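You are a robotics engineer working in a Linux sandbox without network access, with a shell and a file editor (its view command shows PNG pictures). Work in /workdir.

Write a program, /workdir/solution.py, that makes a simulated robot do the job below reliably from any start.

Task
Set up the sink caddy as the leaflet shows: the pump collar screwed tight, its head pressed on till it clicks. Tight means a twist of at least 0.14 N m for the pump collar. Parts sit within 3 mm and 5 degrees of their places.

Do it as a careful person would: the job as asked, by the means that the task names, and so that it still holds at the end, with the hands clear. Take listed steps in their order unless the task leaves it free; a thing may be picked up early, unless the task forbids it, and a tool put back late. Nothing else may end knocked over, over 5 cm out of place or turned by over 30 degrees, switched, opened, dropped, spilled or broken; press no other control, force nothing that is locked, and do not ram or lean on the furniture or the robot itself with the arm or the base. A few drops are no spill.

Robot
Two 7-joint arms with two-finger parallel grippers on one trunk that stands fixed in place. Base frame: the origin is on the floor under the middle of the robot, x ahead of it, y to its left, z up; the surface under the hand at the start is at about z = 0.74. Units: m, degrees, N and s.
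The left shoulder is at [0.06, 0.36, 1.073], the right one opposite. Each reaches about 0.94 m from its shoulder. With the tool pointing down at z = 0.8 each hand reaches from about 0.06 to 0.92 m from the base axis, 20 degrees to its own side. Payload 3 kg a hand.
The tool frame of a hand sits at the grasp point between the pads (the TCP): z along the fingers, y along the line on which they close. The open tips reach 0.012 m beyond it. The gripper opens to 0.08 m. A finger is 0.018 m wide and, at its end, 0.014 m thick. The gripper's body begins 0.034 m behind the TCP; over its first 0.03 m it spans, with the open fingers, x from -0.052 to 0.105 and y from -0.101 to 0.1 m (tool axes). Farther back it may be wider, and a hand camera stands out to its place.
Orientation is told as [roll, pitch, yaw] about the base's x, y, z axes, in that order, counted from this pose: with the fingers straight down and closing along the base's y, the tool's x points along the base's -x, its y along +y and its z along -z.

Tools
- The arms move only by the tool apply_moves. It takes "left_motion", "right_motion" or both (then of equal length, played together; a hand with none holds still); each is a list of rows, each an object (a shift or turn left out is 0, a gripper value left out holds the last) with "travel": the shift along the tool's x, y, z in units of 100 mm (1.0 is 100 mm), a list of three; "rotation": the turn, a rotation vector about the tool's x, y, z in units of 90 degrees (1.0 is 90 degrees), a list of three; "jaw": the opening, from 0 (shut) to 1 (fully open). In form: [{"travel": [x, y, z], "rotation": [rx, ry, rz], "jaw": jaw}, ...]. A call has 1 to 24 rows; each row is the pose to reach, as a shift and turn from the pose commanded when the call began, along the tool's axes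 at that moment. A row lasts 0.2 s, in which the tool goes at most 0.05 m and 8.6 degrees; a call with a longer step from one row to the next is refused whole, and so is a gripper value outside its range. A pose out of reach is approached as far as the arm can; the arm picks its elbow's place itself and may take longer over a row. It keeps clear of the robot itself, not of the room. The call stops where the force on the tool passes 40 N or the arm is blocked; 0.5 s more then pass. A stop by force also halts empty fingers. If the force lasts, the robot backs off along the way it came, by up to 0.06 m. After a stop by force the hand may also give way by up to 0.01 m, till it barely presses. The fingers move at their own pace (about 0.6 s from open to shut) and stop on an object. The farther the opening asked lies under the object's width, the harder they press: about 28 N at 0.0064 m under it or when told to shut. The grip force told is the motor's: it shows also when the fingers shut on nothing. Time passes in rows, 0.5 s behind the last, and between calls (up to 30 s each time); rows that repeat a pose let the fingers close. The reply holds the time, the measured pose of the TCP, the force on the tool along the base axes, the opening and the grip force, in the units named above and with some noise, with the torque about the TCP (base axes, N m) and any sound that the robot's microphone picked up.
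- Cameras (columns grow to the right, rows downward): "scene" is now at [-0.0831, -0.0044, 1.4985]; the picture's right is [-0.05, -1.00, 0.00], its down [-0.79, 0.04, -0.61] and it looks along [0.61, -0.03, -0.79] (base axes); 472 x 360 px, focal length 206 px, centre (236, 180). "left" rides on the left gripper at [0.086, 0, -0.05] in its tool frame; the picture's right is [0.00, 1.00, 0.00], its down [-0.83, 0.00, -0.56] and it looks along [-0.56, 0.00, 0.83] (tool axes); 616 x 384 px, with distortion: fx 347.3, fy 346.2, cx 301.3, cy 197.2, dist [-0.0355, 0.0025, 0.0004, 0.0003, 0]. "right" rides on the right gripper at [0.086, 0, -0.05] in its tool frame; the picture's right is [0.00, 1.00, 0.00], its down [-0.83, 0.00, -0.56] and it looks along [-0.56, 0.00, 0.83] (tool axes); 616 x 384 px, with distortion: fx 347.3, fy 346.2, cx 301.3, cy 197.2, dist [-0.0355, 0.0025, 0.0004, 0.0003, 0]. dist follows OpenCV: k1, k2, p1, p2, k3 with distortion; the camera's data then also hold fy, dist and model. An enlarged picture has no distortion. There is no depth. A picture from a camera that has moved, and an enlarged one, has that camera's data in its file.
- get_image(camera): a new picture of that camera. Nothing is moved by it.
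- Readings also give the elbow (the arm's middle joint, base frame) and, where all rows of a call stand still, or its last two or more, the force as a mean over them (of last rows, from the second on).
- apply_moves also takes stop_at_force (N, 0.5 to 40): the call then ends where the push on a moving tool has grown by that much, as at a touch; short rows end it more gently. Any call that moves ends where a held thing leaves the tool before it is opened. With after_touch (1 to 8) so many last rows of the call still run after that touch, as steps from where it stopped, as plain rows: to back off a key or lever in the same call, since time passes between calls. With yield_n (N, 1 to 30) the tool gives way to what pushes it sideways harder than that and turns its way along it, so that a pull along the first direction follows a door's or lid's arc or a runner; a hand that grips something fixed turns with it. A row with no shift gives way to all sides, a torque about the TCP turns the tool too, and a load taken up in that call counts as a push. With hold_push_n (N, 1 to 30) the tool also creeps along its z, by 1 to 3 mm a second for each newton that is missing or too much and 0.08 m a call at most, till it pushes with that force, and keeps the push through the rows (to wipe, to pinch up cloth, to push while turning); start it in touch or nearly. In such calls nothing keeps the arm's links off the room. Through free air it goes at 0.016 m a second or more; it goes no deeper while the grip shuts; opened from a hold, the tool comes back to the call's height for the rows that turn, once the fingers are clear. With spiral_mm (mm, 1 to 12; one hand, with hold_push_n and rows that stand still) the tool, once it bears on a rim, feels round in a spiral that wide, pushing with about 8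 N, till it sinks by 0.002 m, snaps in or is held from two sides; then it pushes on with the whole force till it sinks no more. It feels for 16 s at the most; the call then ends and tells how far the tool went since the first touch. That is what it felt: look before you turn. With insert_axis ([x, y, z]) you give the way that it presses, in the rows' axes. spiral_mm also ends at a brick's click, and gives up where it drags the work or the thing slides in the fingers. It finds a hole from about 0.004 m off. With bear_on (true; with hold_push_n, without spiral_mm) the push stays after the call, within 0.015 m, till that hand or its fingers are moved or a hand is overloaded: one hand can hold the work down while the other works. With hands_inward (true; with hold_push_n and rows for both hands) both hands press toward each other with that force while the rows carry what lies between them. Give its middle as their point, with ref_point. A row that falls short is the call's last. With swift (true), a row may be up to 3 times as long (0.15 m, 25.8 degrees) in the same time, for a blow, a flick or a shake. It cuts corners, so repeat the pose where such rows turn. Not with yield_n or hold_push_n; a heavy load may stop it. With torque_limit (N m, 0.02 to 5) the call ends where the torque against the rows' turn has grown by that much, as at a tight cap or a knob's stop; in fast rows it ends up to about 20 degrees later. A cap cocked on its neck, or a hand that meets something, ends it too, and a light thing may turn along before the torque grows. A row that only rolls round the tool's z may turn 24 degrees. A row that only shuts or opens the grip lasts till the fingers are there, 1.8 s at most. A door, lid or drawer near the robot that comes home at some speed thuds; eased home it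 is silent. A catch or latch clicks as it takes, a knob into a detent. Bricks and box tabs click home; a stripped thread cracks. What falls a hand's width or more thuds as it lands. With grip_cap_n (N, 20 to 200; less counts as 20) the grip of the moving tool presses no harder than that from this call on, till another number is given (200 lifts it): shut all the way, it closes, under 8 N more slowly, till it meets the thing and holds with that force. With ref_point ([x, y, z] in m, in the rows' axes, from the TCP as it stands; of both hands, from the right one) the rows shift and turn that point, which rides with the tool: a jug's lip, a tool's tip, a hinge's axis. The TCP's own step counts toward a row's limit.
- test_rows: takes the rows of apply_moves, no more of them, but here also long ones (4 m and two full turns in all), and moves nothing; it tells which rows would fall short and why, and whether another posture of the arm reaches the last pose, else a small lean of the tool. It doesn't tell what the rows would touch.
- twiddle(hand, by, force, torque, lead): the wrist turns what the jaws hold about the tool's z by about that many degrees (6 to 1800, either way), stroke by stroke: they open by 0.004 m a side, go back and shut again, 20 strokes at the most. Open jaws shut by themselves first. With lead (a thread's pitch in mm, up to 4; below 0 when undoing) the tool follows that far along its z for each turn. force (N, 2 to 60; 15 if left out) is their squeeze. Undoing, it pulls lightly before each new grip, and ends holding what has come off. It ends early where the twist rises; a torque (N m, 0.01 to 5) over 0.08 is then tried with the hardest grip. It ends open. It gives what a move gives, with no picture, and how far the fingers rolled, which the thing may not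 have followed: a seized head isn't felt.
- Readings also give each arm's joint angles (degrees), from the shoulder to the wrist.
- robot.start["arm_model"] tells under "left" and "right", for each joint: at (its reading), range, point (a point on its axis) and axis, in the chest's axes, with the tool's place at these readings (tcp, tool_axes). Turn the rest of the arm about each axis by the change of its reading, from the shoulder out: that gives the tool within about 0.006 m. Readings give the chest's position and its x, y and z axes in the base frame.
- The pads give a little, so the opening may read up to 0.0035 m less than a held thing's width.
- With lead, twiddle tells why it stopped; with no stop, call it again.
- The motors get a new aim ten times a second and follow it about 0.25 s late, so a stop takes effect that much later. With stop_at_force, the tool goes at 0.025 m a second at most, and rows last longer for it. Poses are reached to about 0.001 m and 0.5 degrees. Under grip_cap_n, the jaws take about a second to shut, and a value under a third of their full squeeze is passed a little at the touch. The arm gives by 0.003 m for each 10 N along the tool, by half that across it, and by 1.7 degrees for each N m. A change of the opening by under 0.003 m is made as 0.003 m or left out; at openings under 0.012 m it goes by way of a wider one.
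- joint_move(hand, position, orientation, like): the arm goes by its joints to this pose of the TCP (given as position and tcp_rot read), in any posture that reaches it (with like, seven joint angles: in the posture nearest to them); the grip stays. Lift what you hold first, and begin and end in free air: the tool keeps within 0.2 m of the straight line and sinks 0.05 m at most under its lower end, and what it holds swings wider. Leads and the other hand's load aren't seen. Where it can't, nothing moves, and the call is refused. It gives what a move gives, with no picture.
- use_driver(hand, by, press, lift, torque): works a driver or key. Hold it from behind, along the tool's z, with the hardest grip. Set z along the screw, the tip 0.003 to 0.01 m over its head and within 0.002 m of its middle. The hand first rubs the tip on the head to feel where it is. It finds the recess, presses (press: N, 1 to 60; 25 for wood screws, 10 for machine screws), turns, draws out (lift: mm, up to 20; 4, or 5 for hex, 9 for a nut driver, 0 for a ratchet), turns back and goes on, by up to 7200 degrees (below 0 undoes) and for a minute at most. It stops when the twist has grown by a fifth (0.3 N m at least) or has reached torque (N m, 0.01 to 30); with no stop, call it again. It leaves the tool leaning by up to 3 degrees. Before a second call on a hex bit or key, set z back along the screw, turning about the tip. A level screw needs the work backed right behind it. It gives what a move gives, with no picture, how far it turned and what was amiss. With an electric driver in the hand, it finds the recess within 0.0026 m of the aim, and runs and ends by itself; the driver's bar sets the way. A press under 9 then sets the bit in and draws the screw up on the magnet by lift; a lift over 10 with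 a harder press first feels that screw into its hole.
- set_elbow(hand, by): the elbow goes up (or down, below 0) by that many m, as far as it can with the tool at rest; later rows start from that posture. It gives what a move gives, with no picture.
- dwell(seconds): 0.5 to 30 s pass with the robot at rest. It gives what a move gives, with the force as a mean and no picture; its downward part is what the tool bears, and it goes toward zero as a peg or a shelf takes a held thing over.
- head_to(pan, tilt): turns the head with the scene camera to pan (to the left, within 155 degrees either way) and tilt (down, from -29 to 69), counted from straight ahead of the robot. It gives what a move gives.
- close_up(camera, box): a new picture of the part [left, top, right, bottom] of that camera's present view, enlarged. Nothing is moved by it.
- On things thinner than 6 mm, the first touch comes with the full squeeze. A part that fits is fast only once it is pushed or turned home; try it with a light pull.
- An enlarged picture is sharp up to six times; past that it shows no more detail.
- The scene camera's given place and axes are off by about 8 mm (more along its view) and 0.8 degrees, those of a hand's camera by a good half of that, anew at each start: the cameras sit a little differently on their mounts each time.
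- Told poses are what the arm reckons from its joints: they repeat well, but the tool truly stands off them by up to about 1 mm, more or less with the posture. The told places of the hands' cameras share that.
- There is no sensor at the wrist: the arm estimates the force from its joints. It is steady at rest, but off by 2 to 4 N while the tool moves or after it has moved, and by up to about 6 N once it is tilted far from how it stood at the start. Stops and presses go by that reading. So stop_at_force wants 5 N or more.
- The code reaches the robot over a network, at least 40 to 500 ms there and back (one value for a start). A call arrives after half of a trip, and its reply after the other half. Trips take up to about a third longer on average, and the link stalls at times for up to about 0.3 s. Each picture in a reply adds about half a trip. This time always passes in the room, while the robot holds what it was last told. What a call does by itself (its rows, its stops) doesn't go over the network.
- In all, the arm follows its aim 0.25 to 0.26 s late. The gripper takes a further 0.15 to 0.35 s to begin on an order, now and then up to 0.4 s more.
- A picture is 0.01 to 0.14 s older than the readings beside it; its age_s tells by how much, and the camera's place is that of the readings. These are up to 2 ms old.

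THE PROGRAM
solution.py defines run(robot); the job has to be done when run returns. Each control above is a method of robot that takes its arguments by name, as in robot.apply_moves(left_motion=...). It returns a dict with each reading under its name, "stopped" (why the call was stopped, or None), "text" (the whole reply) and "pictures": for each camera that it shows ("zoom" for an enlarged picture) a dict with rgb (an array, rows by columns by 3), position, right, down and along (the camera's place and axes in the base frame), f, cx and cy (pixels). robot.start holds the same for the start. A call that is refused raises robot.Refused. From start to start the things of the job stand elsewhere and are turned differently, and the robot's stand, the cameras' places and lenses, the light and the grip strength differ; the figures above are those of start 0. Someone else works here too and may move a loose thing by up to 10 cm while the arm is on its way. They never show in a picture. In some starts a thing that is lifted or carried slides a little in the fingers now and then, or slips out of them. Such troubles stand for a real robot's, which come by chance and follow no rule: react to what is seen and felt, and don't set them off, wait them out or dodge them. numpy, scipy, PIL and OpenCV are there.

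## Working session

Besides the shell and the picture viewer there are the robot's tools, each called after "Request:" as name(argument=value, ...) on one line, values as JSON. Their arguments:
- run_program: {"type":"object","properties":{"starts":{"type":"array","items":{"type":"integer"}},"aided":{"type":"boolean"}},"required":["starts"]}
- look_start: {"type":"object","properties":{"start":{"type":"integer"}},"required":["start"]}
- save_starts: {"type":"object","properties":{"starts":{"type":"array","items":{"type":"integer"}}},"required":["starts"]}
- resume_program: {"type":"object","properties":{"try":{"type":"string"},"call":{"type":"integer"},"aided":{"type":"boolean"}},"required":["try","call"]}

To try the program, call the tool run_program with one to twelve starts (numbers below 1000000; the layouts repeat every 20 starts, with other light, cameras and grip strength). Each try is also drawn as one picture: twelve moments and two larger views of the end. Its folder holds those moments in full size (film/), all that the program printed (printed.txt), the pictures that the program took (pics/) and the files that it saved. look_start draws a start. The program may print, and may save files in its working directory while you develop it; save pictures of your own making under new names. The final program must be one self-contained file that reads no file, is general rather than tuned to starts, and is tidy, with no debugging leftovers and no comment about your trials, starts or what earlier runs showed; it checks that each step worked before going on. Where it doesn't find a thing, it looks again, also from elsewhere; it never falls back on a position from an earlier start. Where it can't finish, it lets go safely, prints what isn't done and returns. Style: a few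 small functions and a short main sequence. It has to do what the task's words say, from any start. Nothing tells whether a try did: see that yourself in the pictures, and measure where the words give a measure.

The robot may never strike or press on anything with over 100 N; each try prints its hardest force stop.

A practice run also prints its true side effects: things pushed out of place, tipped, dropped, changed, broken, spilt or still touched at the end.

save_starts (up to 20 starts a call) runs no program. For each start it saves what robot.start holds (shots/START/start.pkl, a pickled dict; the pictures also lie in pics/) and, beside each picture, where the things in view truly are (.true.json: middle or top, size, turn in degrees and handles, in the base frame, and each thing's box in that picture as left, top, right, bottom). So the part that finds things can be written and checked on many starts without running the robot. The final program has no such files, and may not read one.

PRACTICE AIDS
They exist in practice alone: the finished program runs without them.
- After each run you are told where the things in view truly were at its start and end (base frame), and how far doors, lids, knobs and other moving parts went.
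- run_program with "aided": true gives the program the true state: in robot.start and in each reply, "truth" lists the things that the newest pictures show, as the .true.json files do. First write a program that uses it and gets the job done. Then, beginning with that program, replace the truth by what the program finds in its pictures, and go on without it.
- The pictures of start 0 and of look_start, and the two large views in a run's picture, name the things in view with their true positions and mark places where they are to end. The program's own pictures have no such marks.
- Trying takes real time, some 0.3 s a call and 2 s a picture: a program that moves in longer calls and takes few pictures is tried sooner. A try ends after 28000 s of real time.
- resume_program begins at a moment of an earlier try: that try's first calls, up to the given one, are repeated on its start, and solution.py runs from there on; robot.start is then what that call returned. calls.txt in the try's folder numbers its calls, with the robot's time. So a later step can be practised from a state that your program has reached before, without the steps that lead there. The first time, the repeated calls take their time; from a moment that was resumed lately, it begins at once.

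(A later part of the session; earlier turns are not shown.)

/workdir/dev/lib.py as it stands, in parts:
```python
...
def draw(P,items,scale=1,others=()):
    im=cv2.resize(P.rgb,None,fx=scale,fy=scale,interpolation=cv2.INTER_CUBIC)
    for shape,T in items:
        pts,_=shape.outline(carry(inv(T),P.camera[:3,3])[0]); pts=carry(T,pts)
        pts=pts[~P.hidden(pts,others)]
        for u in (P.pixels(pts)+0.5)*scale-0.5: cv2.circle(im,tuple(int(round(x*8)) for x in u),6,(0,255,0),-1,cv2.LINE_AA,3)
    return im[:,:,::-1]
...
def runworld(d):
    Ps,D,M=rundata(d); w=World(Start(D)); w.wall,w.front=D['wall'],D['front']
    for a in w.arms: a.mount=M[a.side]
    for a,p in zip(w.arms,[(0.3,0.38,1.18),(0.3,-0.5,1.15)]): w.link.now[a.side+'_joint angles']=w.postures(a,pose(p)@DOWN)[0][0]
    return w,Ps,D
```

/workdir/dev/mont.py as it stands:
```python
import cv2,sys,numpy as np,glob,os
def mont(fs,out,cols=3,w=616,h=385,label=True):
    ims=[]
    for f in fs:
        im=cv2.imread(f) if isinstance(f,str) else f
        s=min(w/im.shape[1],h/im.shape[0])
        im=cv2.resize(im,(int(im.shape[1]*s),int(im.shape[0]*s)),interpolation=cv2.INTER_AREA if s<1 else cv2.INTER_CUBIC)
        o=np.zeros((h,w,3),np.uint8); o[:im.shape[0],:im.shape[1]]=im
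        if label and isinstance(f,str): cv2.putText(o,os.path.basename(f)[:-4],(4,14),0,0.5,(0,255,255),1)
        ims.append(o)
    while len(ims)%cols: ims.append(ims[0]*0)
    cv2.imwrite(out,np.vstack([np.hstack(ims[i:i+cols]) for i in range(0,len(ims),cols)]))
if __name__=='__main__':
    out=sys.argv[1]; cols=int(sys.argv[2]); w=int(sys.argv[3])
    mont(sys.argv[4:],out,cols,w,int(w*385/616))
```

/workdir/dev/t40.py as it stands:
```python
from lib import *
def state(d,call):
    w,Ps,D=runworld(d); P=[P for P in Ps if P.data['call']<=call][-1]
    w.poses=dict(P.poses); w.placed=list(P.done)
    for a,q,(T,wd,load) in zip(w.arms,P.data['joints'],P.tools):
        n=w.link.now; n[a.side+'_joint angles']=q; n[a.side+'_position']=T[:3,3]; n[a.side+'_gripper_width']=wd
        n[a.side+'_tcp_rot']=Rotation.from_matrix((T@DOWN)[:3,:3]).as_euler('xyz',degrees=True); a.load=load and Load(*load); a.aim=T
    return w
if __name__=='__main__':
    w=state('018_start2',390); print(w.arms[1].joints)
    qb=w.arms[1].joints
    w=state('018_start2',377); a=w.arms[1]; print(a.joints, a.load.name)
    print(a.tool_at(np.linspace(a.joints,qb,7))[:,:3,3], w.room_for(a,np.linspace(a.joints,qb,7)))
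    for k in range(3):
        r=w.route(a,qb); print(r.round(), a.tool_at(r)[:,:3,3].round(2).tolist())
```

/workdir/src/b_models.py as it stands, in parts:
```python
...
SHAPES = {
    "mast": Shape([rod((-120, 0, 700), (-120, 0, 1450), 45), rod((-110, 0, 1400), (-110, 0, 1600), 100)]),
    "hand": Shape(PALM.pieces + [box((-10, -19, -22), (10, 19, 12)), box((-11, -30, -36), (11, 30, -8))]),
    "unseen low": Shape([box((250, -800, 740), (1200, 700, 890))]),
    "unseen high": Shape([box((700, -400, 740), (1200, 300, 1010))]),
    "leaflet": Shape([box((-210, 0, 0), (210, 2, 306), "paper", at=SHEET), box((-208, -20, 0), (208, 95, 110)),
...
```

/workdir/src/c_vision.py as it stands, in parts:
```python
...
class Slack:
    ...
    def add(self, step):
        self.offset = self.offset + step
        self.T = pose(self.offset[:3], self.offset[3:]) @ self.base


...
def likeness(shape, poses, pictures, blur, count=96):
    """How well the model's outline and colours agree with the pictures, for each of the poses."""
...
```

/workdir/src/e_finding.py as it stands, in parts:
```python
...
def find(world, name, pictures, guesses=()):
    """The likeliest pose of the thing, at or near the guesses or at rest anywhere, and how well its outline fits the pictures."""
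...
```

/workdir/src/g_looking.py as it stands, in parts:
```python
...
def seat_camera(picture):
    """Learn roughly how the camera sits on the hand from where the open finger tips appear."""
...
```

```bash
cd /workdir; grep -m1 "first" runs/027_start13/log.txt | cut -c1-200; awk '/PLAN bottle/{f=1} f' runs/027_start13/log.txt | cut -c1-170 | head -24; grep -n "caddy\|first\|TROUBLE" runs/027_start10/log.txt | head -32 | cut -c1-150
```

```text
  56.1 #33 first [[-2.56, -3.24, 4.33, -0.11, -0.28, 0.12], [-4.41, 0.92, 5.39, -0.04, -0.19, 0.09]] 0.613 0.381
 259.1 #125 PLAN bottle right w 50 tilt 45/45 insert  2s
 262.3 #126     apply r 1 jaw  p [0.3, -0.5003, 1.1498] F [-0.3, -0.7, -0.6] w 0.0629 0.0  
 264.8 #127     joint r 0   p [0.5368, -0.2615, 1.0739] F [-0.6, -0.4, -0.6] w 0.0629 0.0  
 266.5 #128     joint r 0   p [0.5201, -0.004, 0.964] F [0.6, -2.1, 0.6] w 0.0629 0.1  
 268.1 #129     joint r 0   p [0.3322, 0.2183, 0.8152] F [1.0, -0.6, 1.1] w 0.0629 0.0  
 269.3 #131   fit bottle 47-47 0.87 d [-0.9, 0.9, -0.0] [-0.3, -0.9, 0.0] at [0.3987, 0.2, 0.7654] lean 90.5
 270.9 #132     apply r 2   p [0.345, 0.2148, 0.8] F [-0.8, 0.2, 0.4] w 0.0629 0.1  
 273.6 #133     apply r 2  {'stop_at_force': 8} p [0.379, 0.2055, 0.7654] F [-0.3, -0.8, 0.8] w 0.0629 0.1  
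 275.5 #134     apply r 1 jaw  p [0.3791, 0.2054, 0.7656] F [-0.2, -0.9, 0.8] w 0.05 28.2  
 279.0 #136     apply r 5   p [0.3787, 0.2049, 0.8401] F [0.2, -0.4, -1.1] w 0.05 28.6  
 280.2 #138   fit bottle 48-48 0.87 d [0.1, -0.2, 0.1] [0.0, 0.1, -0.3] at [0.3984, 0.1996, 0.8397] lean 90.4
 280.2 #138 DROP bottle askew
 281.7 #139     apply r 2  {'stop_at_force': 10} p [0.3856, 0.198, 0.84] F [0.4, -0.4, 0.4] w 0.05 28.5  
 283.4 #140     apply r 1 jaw  p [0.3854, 0.1981, 0.8399] F [0.5, -0.4, 0.9] w 0.0559 0.0  {'heard': 'thud, thud'}
 286.6 #142     apply r 1 jaw  p [0.3854, 0.1981, 0.8399] F [0.5, -0.6, 1.0] w 0.0 21.5  
 288.4 #143 TROUBLE the bottle slipped out of the fingers
 289.9 #144     apply r 1 jaw  p [0.3854, 0.1981, 0.8399] F [0.8, -0.5, 1.2] w 0.0624 0.1  
 291.4 #145     apply r 2  {'stop_at_force': 20} p [0.3716, 0.1998, 0.8546] F [0.2, -1.7, 1.3] w 0.0624 0.1  
 292.9 #146     apply r 2  {'stop_at_force': 20} p [0.3575, 0.2016, 0.8689] F [0.7, -1.6, -0.6] w 0.0624 0.1  
 294.4 #147     apply r 2  {'stop_at_force': 20} p [0.3444, 0.2035, 0.8837] F [0.9, 0.2, -0.2] w 0.0624 0.1  
 296.6 #148     joint r 0   p [0.4148, -0.061, 1.0324] F [-0.2, -1.3, -0.4] w 0.0624 0.1  
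 298.5 #149     joint r 0   p [0.3141, -0.2658, 1.0609] F [-0.3, 0.9, 0.1] w 0.0624 0.1  
 300.7 #150     joint r 0   p [0.2999, -0.5, 1.1502] F [0.2, -0.3, 0.1] w 0.0624 0.0  
 300.7 #150 STOCK ['bottle']
5:   6.5 #3 STOCK ['board', 'bottle', 'brush', 'caddy', 'collar', 'cup', 'grid', 'head', 'leaflet', 'rail', 'scourer']
11:  18.0 #10   fit caddy 0-1 0.17 d [1.8, 0.5, -0.0] [0.0, -0.0, 0.3] at [0.5589, -0.0932, 0.757] lean 0.0
12:  18.0 #10   fit caddy 0-1 0.14 d [3.0, -4.2, -0.0] [-0.0, 0.0, 0.7] at [0.5637, -0.0985, 0.757] lean 0.0
13:  18.0 #10   find caddy 0.17 [0.5589, -0.0932, 0.757] lean 0
25:  68.8 #33   fit caddy 2-7 0.13 d [5.9, 1.6, -0.1] [-0.0, 0.0, -0.1] at [0.5648, -0.0915, 0.7569] lean 0.0
26:  68.8 #33   fit caddy 2-7 0.25 d [-0.4, 0.8, 0.1] [0.0, -0.0, -0.1] at [0.5644, -0.0907, 0.757] lean 0.0
28:  68.8 #33   fit caddy 2-7 0.25 d [0.0, 0.0, 0.0] [0.0, -0.0, -0.0] at [0.5644, -0.0907, 0.757] lean 0.0
30:  68.8 #33 TROUBLE the caddy could not be measured
33:  78.3 #35 STOCK ['board', 'bottle', 'brush', 'caddy', 'collar', 'cup', 'grid', 'head', 'leaflet', 'rail', 'scourer']
38:  88.0 #41   fit caddy 8-9 0.17 d [1.7, -1.0, 0.0] [0.0, 0.0, 0.6] at [0.5582, -0.0927, 0.757] lean 0.0
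39:  88.0 #41   fit caddy 8-9 0.11 d [2.0, -0.6, -0.0] [-0.0, -0.0, 0.1] at [0.5636, -0.0921, 0.757] lean 0.0
40:  88.0 #41   find caddy 0.17 [0.5582, -0.0927, 0.757] lean 0
52: 133.5 #64   fit caddy 10-15 0.12 d [6.7, -0.6, -0.1] [0.0, 0.0, -0.9] at [0.5649, -0.0933, 0.757] lean 0.0
53: 133.5 #64   fit caddy 10-15 0.27 d [-0.6, 1.1, 0.0] [0.0, 0.0, 0.2] at [0.5643, -0.0922, 0.757] lean 0.0
55: 133.5 #64   fit caddy 10-15 0.28 d [0.0, 0.1, 0.0] [-0.0, 0.0, -0.0] at [0.5643, -0.0921, 0.757] lean 0.0
57: 133.5 #64 TROUBLE the caddy could not be measured
60: 144.0 #66 STOCK ['board', 'bottle', 'brush', 'caddy', 'collar', 'cup', 'grid', 'head', 'leaflet', 'rail', 'scourer']
66: 155.5 #73   fit caddy 16-17 0.20 d [2.3, -1.5, -0.0] [0.0, 0.0, -0.2] at [0.5619, -0.1046, 0.757] lean 0.0
67: 155.5 #73   find caddy 0.20 [0.5619, -0.1046, 0.757] lean 0
79: 207.1 #96   fit caddy 18-23 0.25 d [3.1, -6.4, 0.1] [-0.0, -0.0, 1.6] at [0.565, -0.1111, 0.7571] lean 0.0
80: 207.1 #96   fit caddy 18-23 0.79 d [-1.0, 2.2, -0.1] [0.0, 0.0, -0.4] at [0.5641, -0.1089, 0.757] lean 0.0
82: 207.1 #96   fit caddy 18-23 0.79 d [0.0, -0.0, -0.0] [0.0, 0.0, 0.0] at [0.5641, -0.1089, 0.757] lean 0.0
84: 207.1 #96 first [[-1.87, -2.97, 4.36, 0.07, -0.37, 0.64], [-2.96, -2.91, 2.67, 0.01, 0.27, 0.45]] 0.667 0.331
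94: 256.7 #119   fit caddy 16-30 0.61 d [0.0, -0.0, -0.0] [-0.0, 0.0, -0.0] at [0.5641, -0.1089, 0.757] lean 0.0
265: 532.9 #226 TROUBLE the bottle is not where it was
277: 584.6 #250   fit caddy 71-77 0.58 d [0.5, -0.2, 0.4] [0.0, -0.0, 0.1] at [0.5645, -0.1091, 0.7574] lean 0.0
323: 676.3 #287   fit caddy 87-89 0.74 d [0.8, 0.3, -0.7] [-0.0, -0.0, 0.2] at [0.5648, -0.1086, 0.7563] lean 0.0
330: 694.8 #300   fit caddy 90-94 0.67 d [-0.4, -0.4, 0.2] [0.0, -0.0, -0.1] at [0.5644, -0.109, 0.7564] lean 0.0
337: 708.3 #309   fit caddy 95-97 0.66 d [0.0, 0.1, 0.2] [0.0, -0.0, -0.1] at [0.5644, -0.1089, 0.7566] lean 0.1
346: 730.6 #322   fit caddy 98-102 0.74 d [-0.0, 0.0, -0.0] [0.0, -0.0, -0.0] at [0.5644, -0.1089, 0.7566] lean 0.1
348: 730.6 #322   fit caddy 98-102 0.74 d [-0.0, 0.0, -0.0] [0.0, -0.0, -0.0] at [0.5644, -0.1089, 0.7566] lean 0.1
367: 796.0 #344 TROUBLE the collar slipped out of the fingers
```

View /workdir/runs/027_start17/film.png

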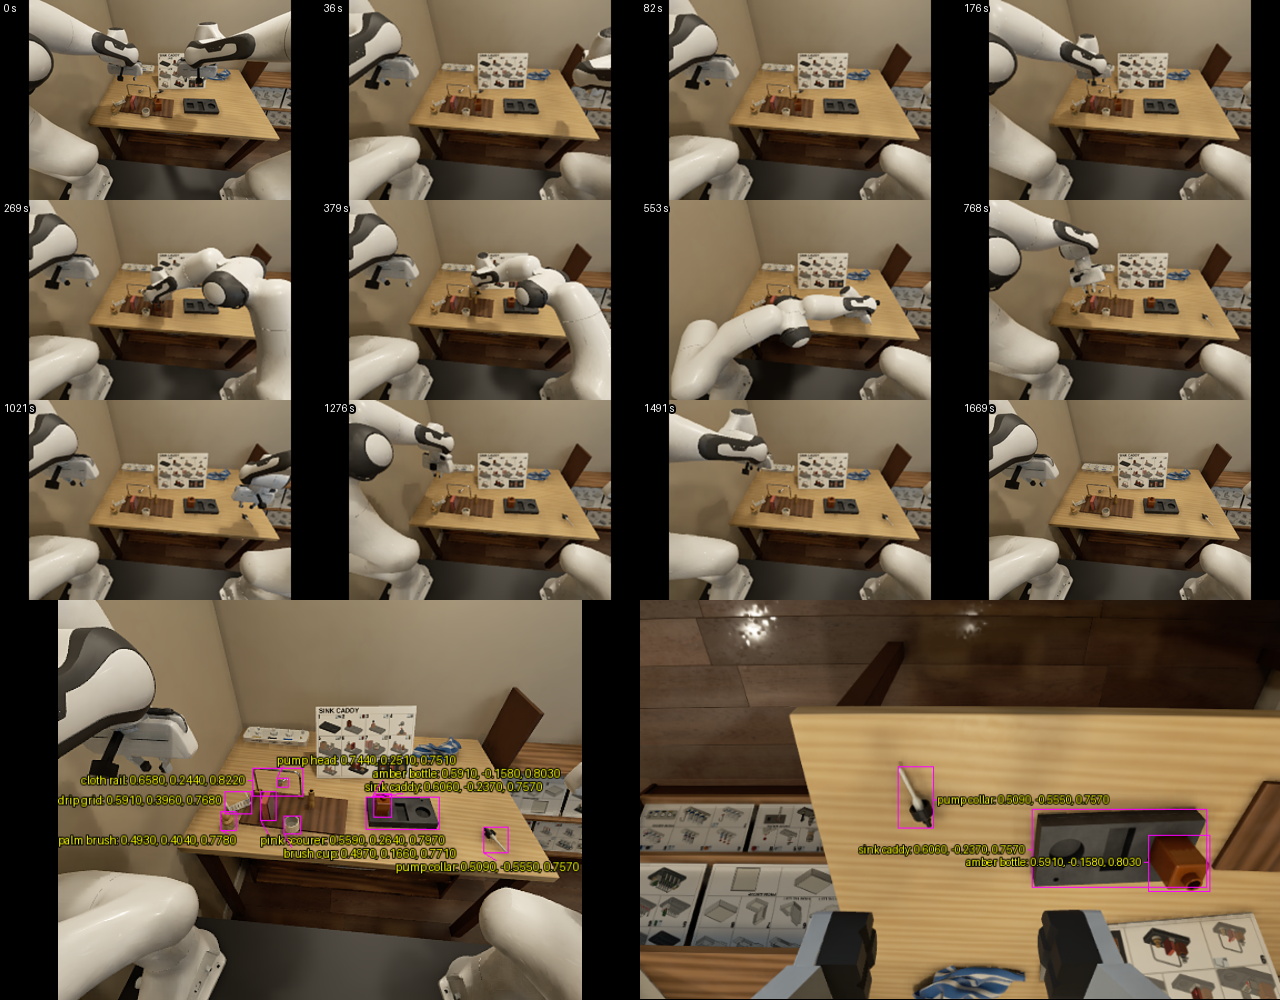

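```bash
cd /workdir/dev; export OPENBLAS_NUM_THREADS=1; cat > t73.py <<'EOF'
from t40 import *
def fresh(run):
    w,Ps,D=runworld(run); w.poses={'mast':np.eye(4)}; w.wall,w.front=0.54,0.25
    for a in w.arms: a.mount.add(-a.mount.offset); a.mount.table_colour=np.zeros(3,np.float32)
    for P in Ps[:2]: seat_camera(P)
    return w,Ps,D
if __name__=='__main__':
    w,Ps,D=fresh('027_start10'); print([np.round(a.mount.offset*[1000,1000,1000,1,1,1],2) for a in w.arms], D['mounts']['left'][0],D['mounts']['right'][0])
    T,s=find(w,'caddy',Ps[:2]); print(T[:3,3],s); U=D['poses']['caddy']
    for k in range(2): cv2.imwrite('/tmp/i%02d.jpg'%k,draw(Ps[k],[(SHAPES['caddy'],T)],1))
    for k in range(2): cv2.imwrite('/tmp/i%02d.jpg'%(k+2),draw(Ps[k],[(SHAPES['caddy'],U)],1))
    for b in (0.008,0.004,0.002): print(likeness(SHAPES['caddy'],np.array([T,U]),Ps[:2],b),likeness(SHAPES['caddy'],np.array([T,U]),Ps[2:8],b))
    T2,s=find(w,'caddy',Ps[2:8],[T]); print(T2[:3,3],s,U[:3,3])
EOF
python3 t73.py; python3 mont.py ../m.png 2 616 /tmp/i0[0-3].jpg
```

```text
[array([-1.77, -3.13,  4.21, -0.16, -0.  ,  0.14]), array([12.9 ,  8.69, -6.92, -0.07, -0.01,  0.14])] [-0.0019 -0.003   0.0044  0.0724 -0.374   0.6372] [-0.003  -0.0029  0.0027  0.0144  0.2742  0.453 ]
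[ 0.5629 -0.1044  0.7399] 0.2273524328903046
[0.4782 0.4513] [0.4874 0.5169]
[0.6388 0.5712] [0.5688 0.6508]
[0.5464 0.4568] [0.4483 0.5632]
[ 0.5645 -0.1109  0.7398] 0.24638108516232737 [ 0.5638 -0.1092  0.7399]
```

View /workdir/m.png

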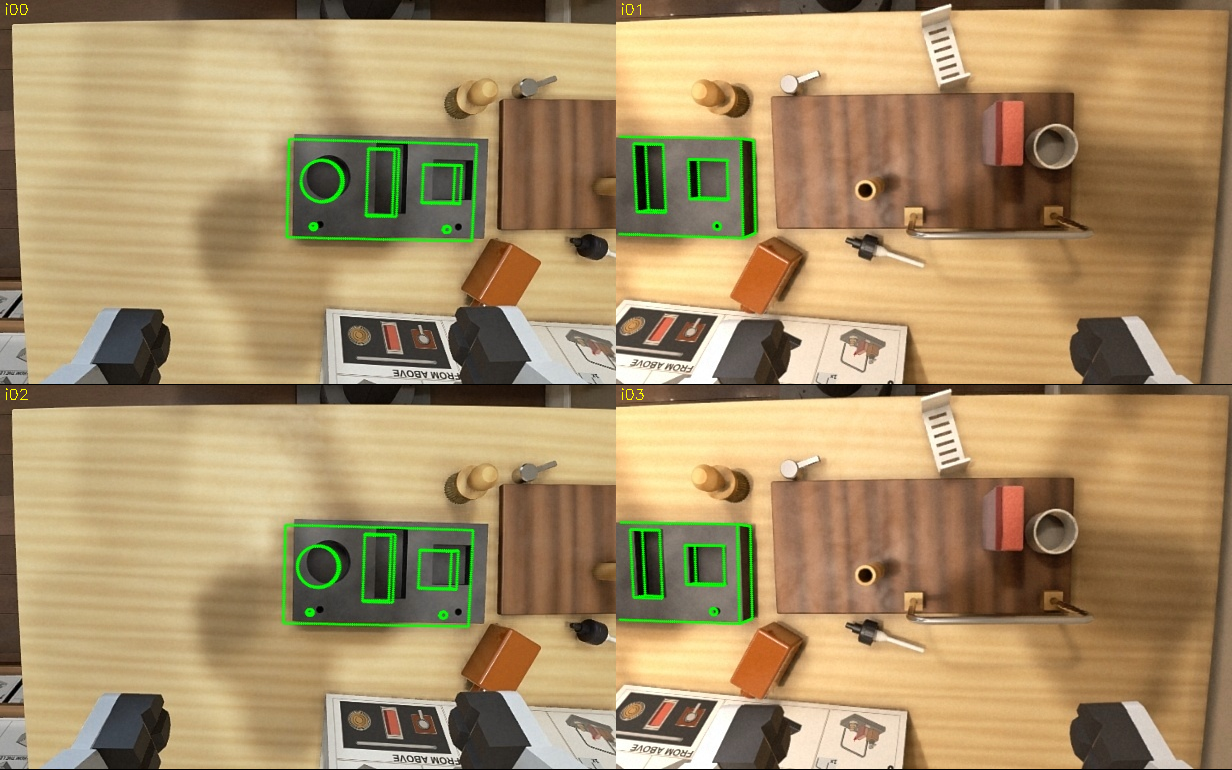

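```bash
cd /workdir && ls && ls dev bak && wc -l src/*.py && cat build.sh && cat dev/ed.py
```

```text
__pycache__
bak
build.sh
dev
m.png
pics
runs
shots
solution.py
src
start0
bak:
src1
src2
src3
src4
src5
src6
src7
src8
src9

dev:
all_scene.png
basic.py
cache
carry.py
collect1.py
collect2.py
drop_all.py
drop_rail.py
drops.py
ed.py
fake.py
hooks.py
kin.py
leaf.png
lg.sh
lib.py
m.png
m2.png
m_board.png
m_bottle.png
m_collar.png
m_cup.png
m_grid.png
m_head.png
m_rail.png
m_scourer.png
models0.py
mont.py
o1.txt
o2.txt
p.sh
p1.py
p10.py
p11.py
p12.py
p13.py
p14.py
p15.py
p16.py
p17.py
p18.py
p19.py
p2.py
p20.py
p21.py
p22.py
p23.py
p3.py
p4.py
p5.py
p6.py
p7.py
p8.py
p9.py
parts.png
ref.py
scores.py
slides.py
t1.py
t10.py
t11.py
t12.py
t13.py
t14.py
t15.py
t16.py
t17.py
t18.py
t19.py
t2.py
t20.py
t21.py
t22.py
t3.py
t30.py
t31.py
t32.py
t33.py
t34.py
t35.py
t36.py
t37.py
t38.py
t39.py
t4.py
t40.py
t41.py
t42.py
t43.py
t44.py
t45.py
t46.py
t47.py
t47b.py
t48.py
t49.py
t5.py
t50.py
t51.py
t52.py
t53.py
t54.py
t55.py
t56.py
t57.py
t58.py
t59.py
t6.py
t60.py
t61.py
t62.py
t63.py
t64.py
t65.py
t66.py
t67.py
t7.py
t70.py
t71.py
t72.py
t73.py
t8.py
t9.py
tune.py
util.py
   277 src/a_geometry.py
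    64 src/b_models.py
   278 src/c_vision.py
   357 src/d_arms.py
   136 src/e_finding.py
   339 src/f_planning.py
   197 src/g_looking.py
   317 src/h_actions.py
    97 src/z_main.py
  2062 total
#!/bin/sh
cd /workdir
if [ "$1" = final ]; then cat src/[a-z]_*.py > solution.py; else cat src/[a-y]_*.py ${1:-src/z_main.py} dev/hooks.py > solution.py; fi
python3 -m py_compile solution.py
def sub(f,a,b,n=1):
    f='/workdir/src/'+f; s=open(f).read(); assert a in s,(f,a); open(f,'w').write(s.replace(a,b) if n==0 else s.replace(a,b,n))
def cut(f,a,b,new):
    f='/workdir/src/'+f; s=open(f).read(); i=s.index(a); j=s.index(b,i) if b else len(s); open(f,'w').write(s[:i]+new+s[j:])
A,B,C,D,E,F,G,H,Zm='a_geometry.py b_models.py c_vision.py d_arms.py e_finding.py f_planning.py g_looking.py h_actions.py z_main.py'.split()
```

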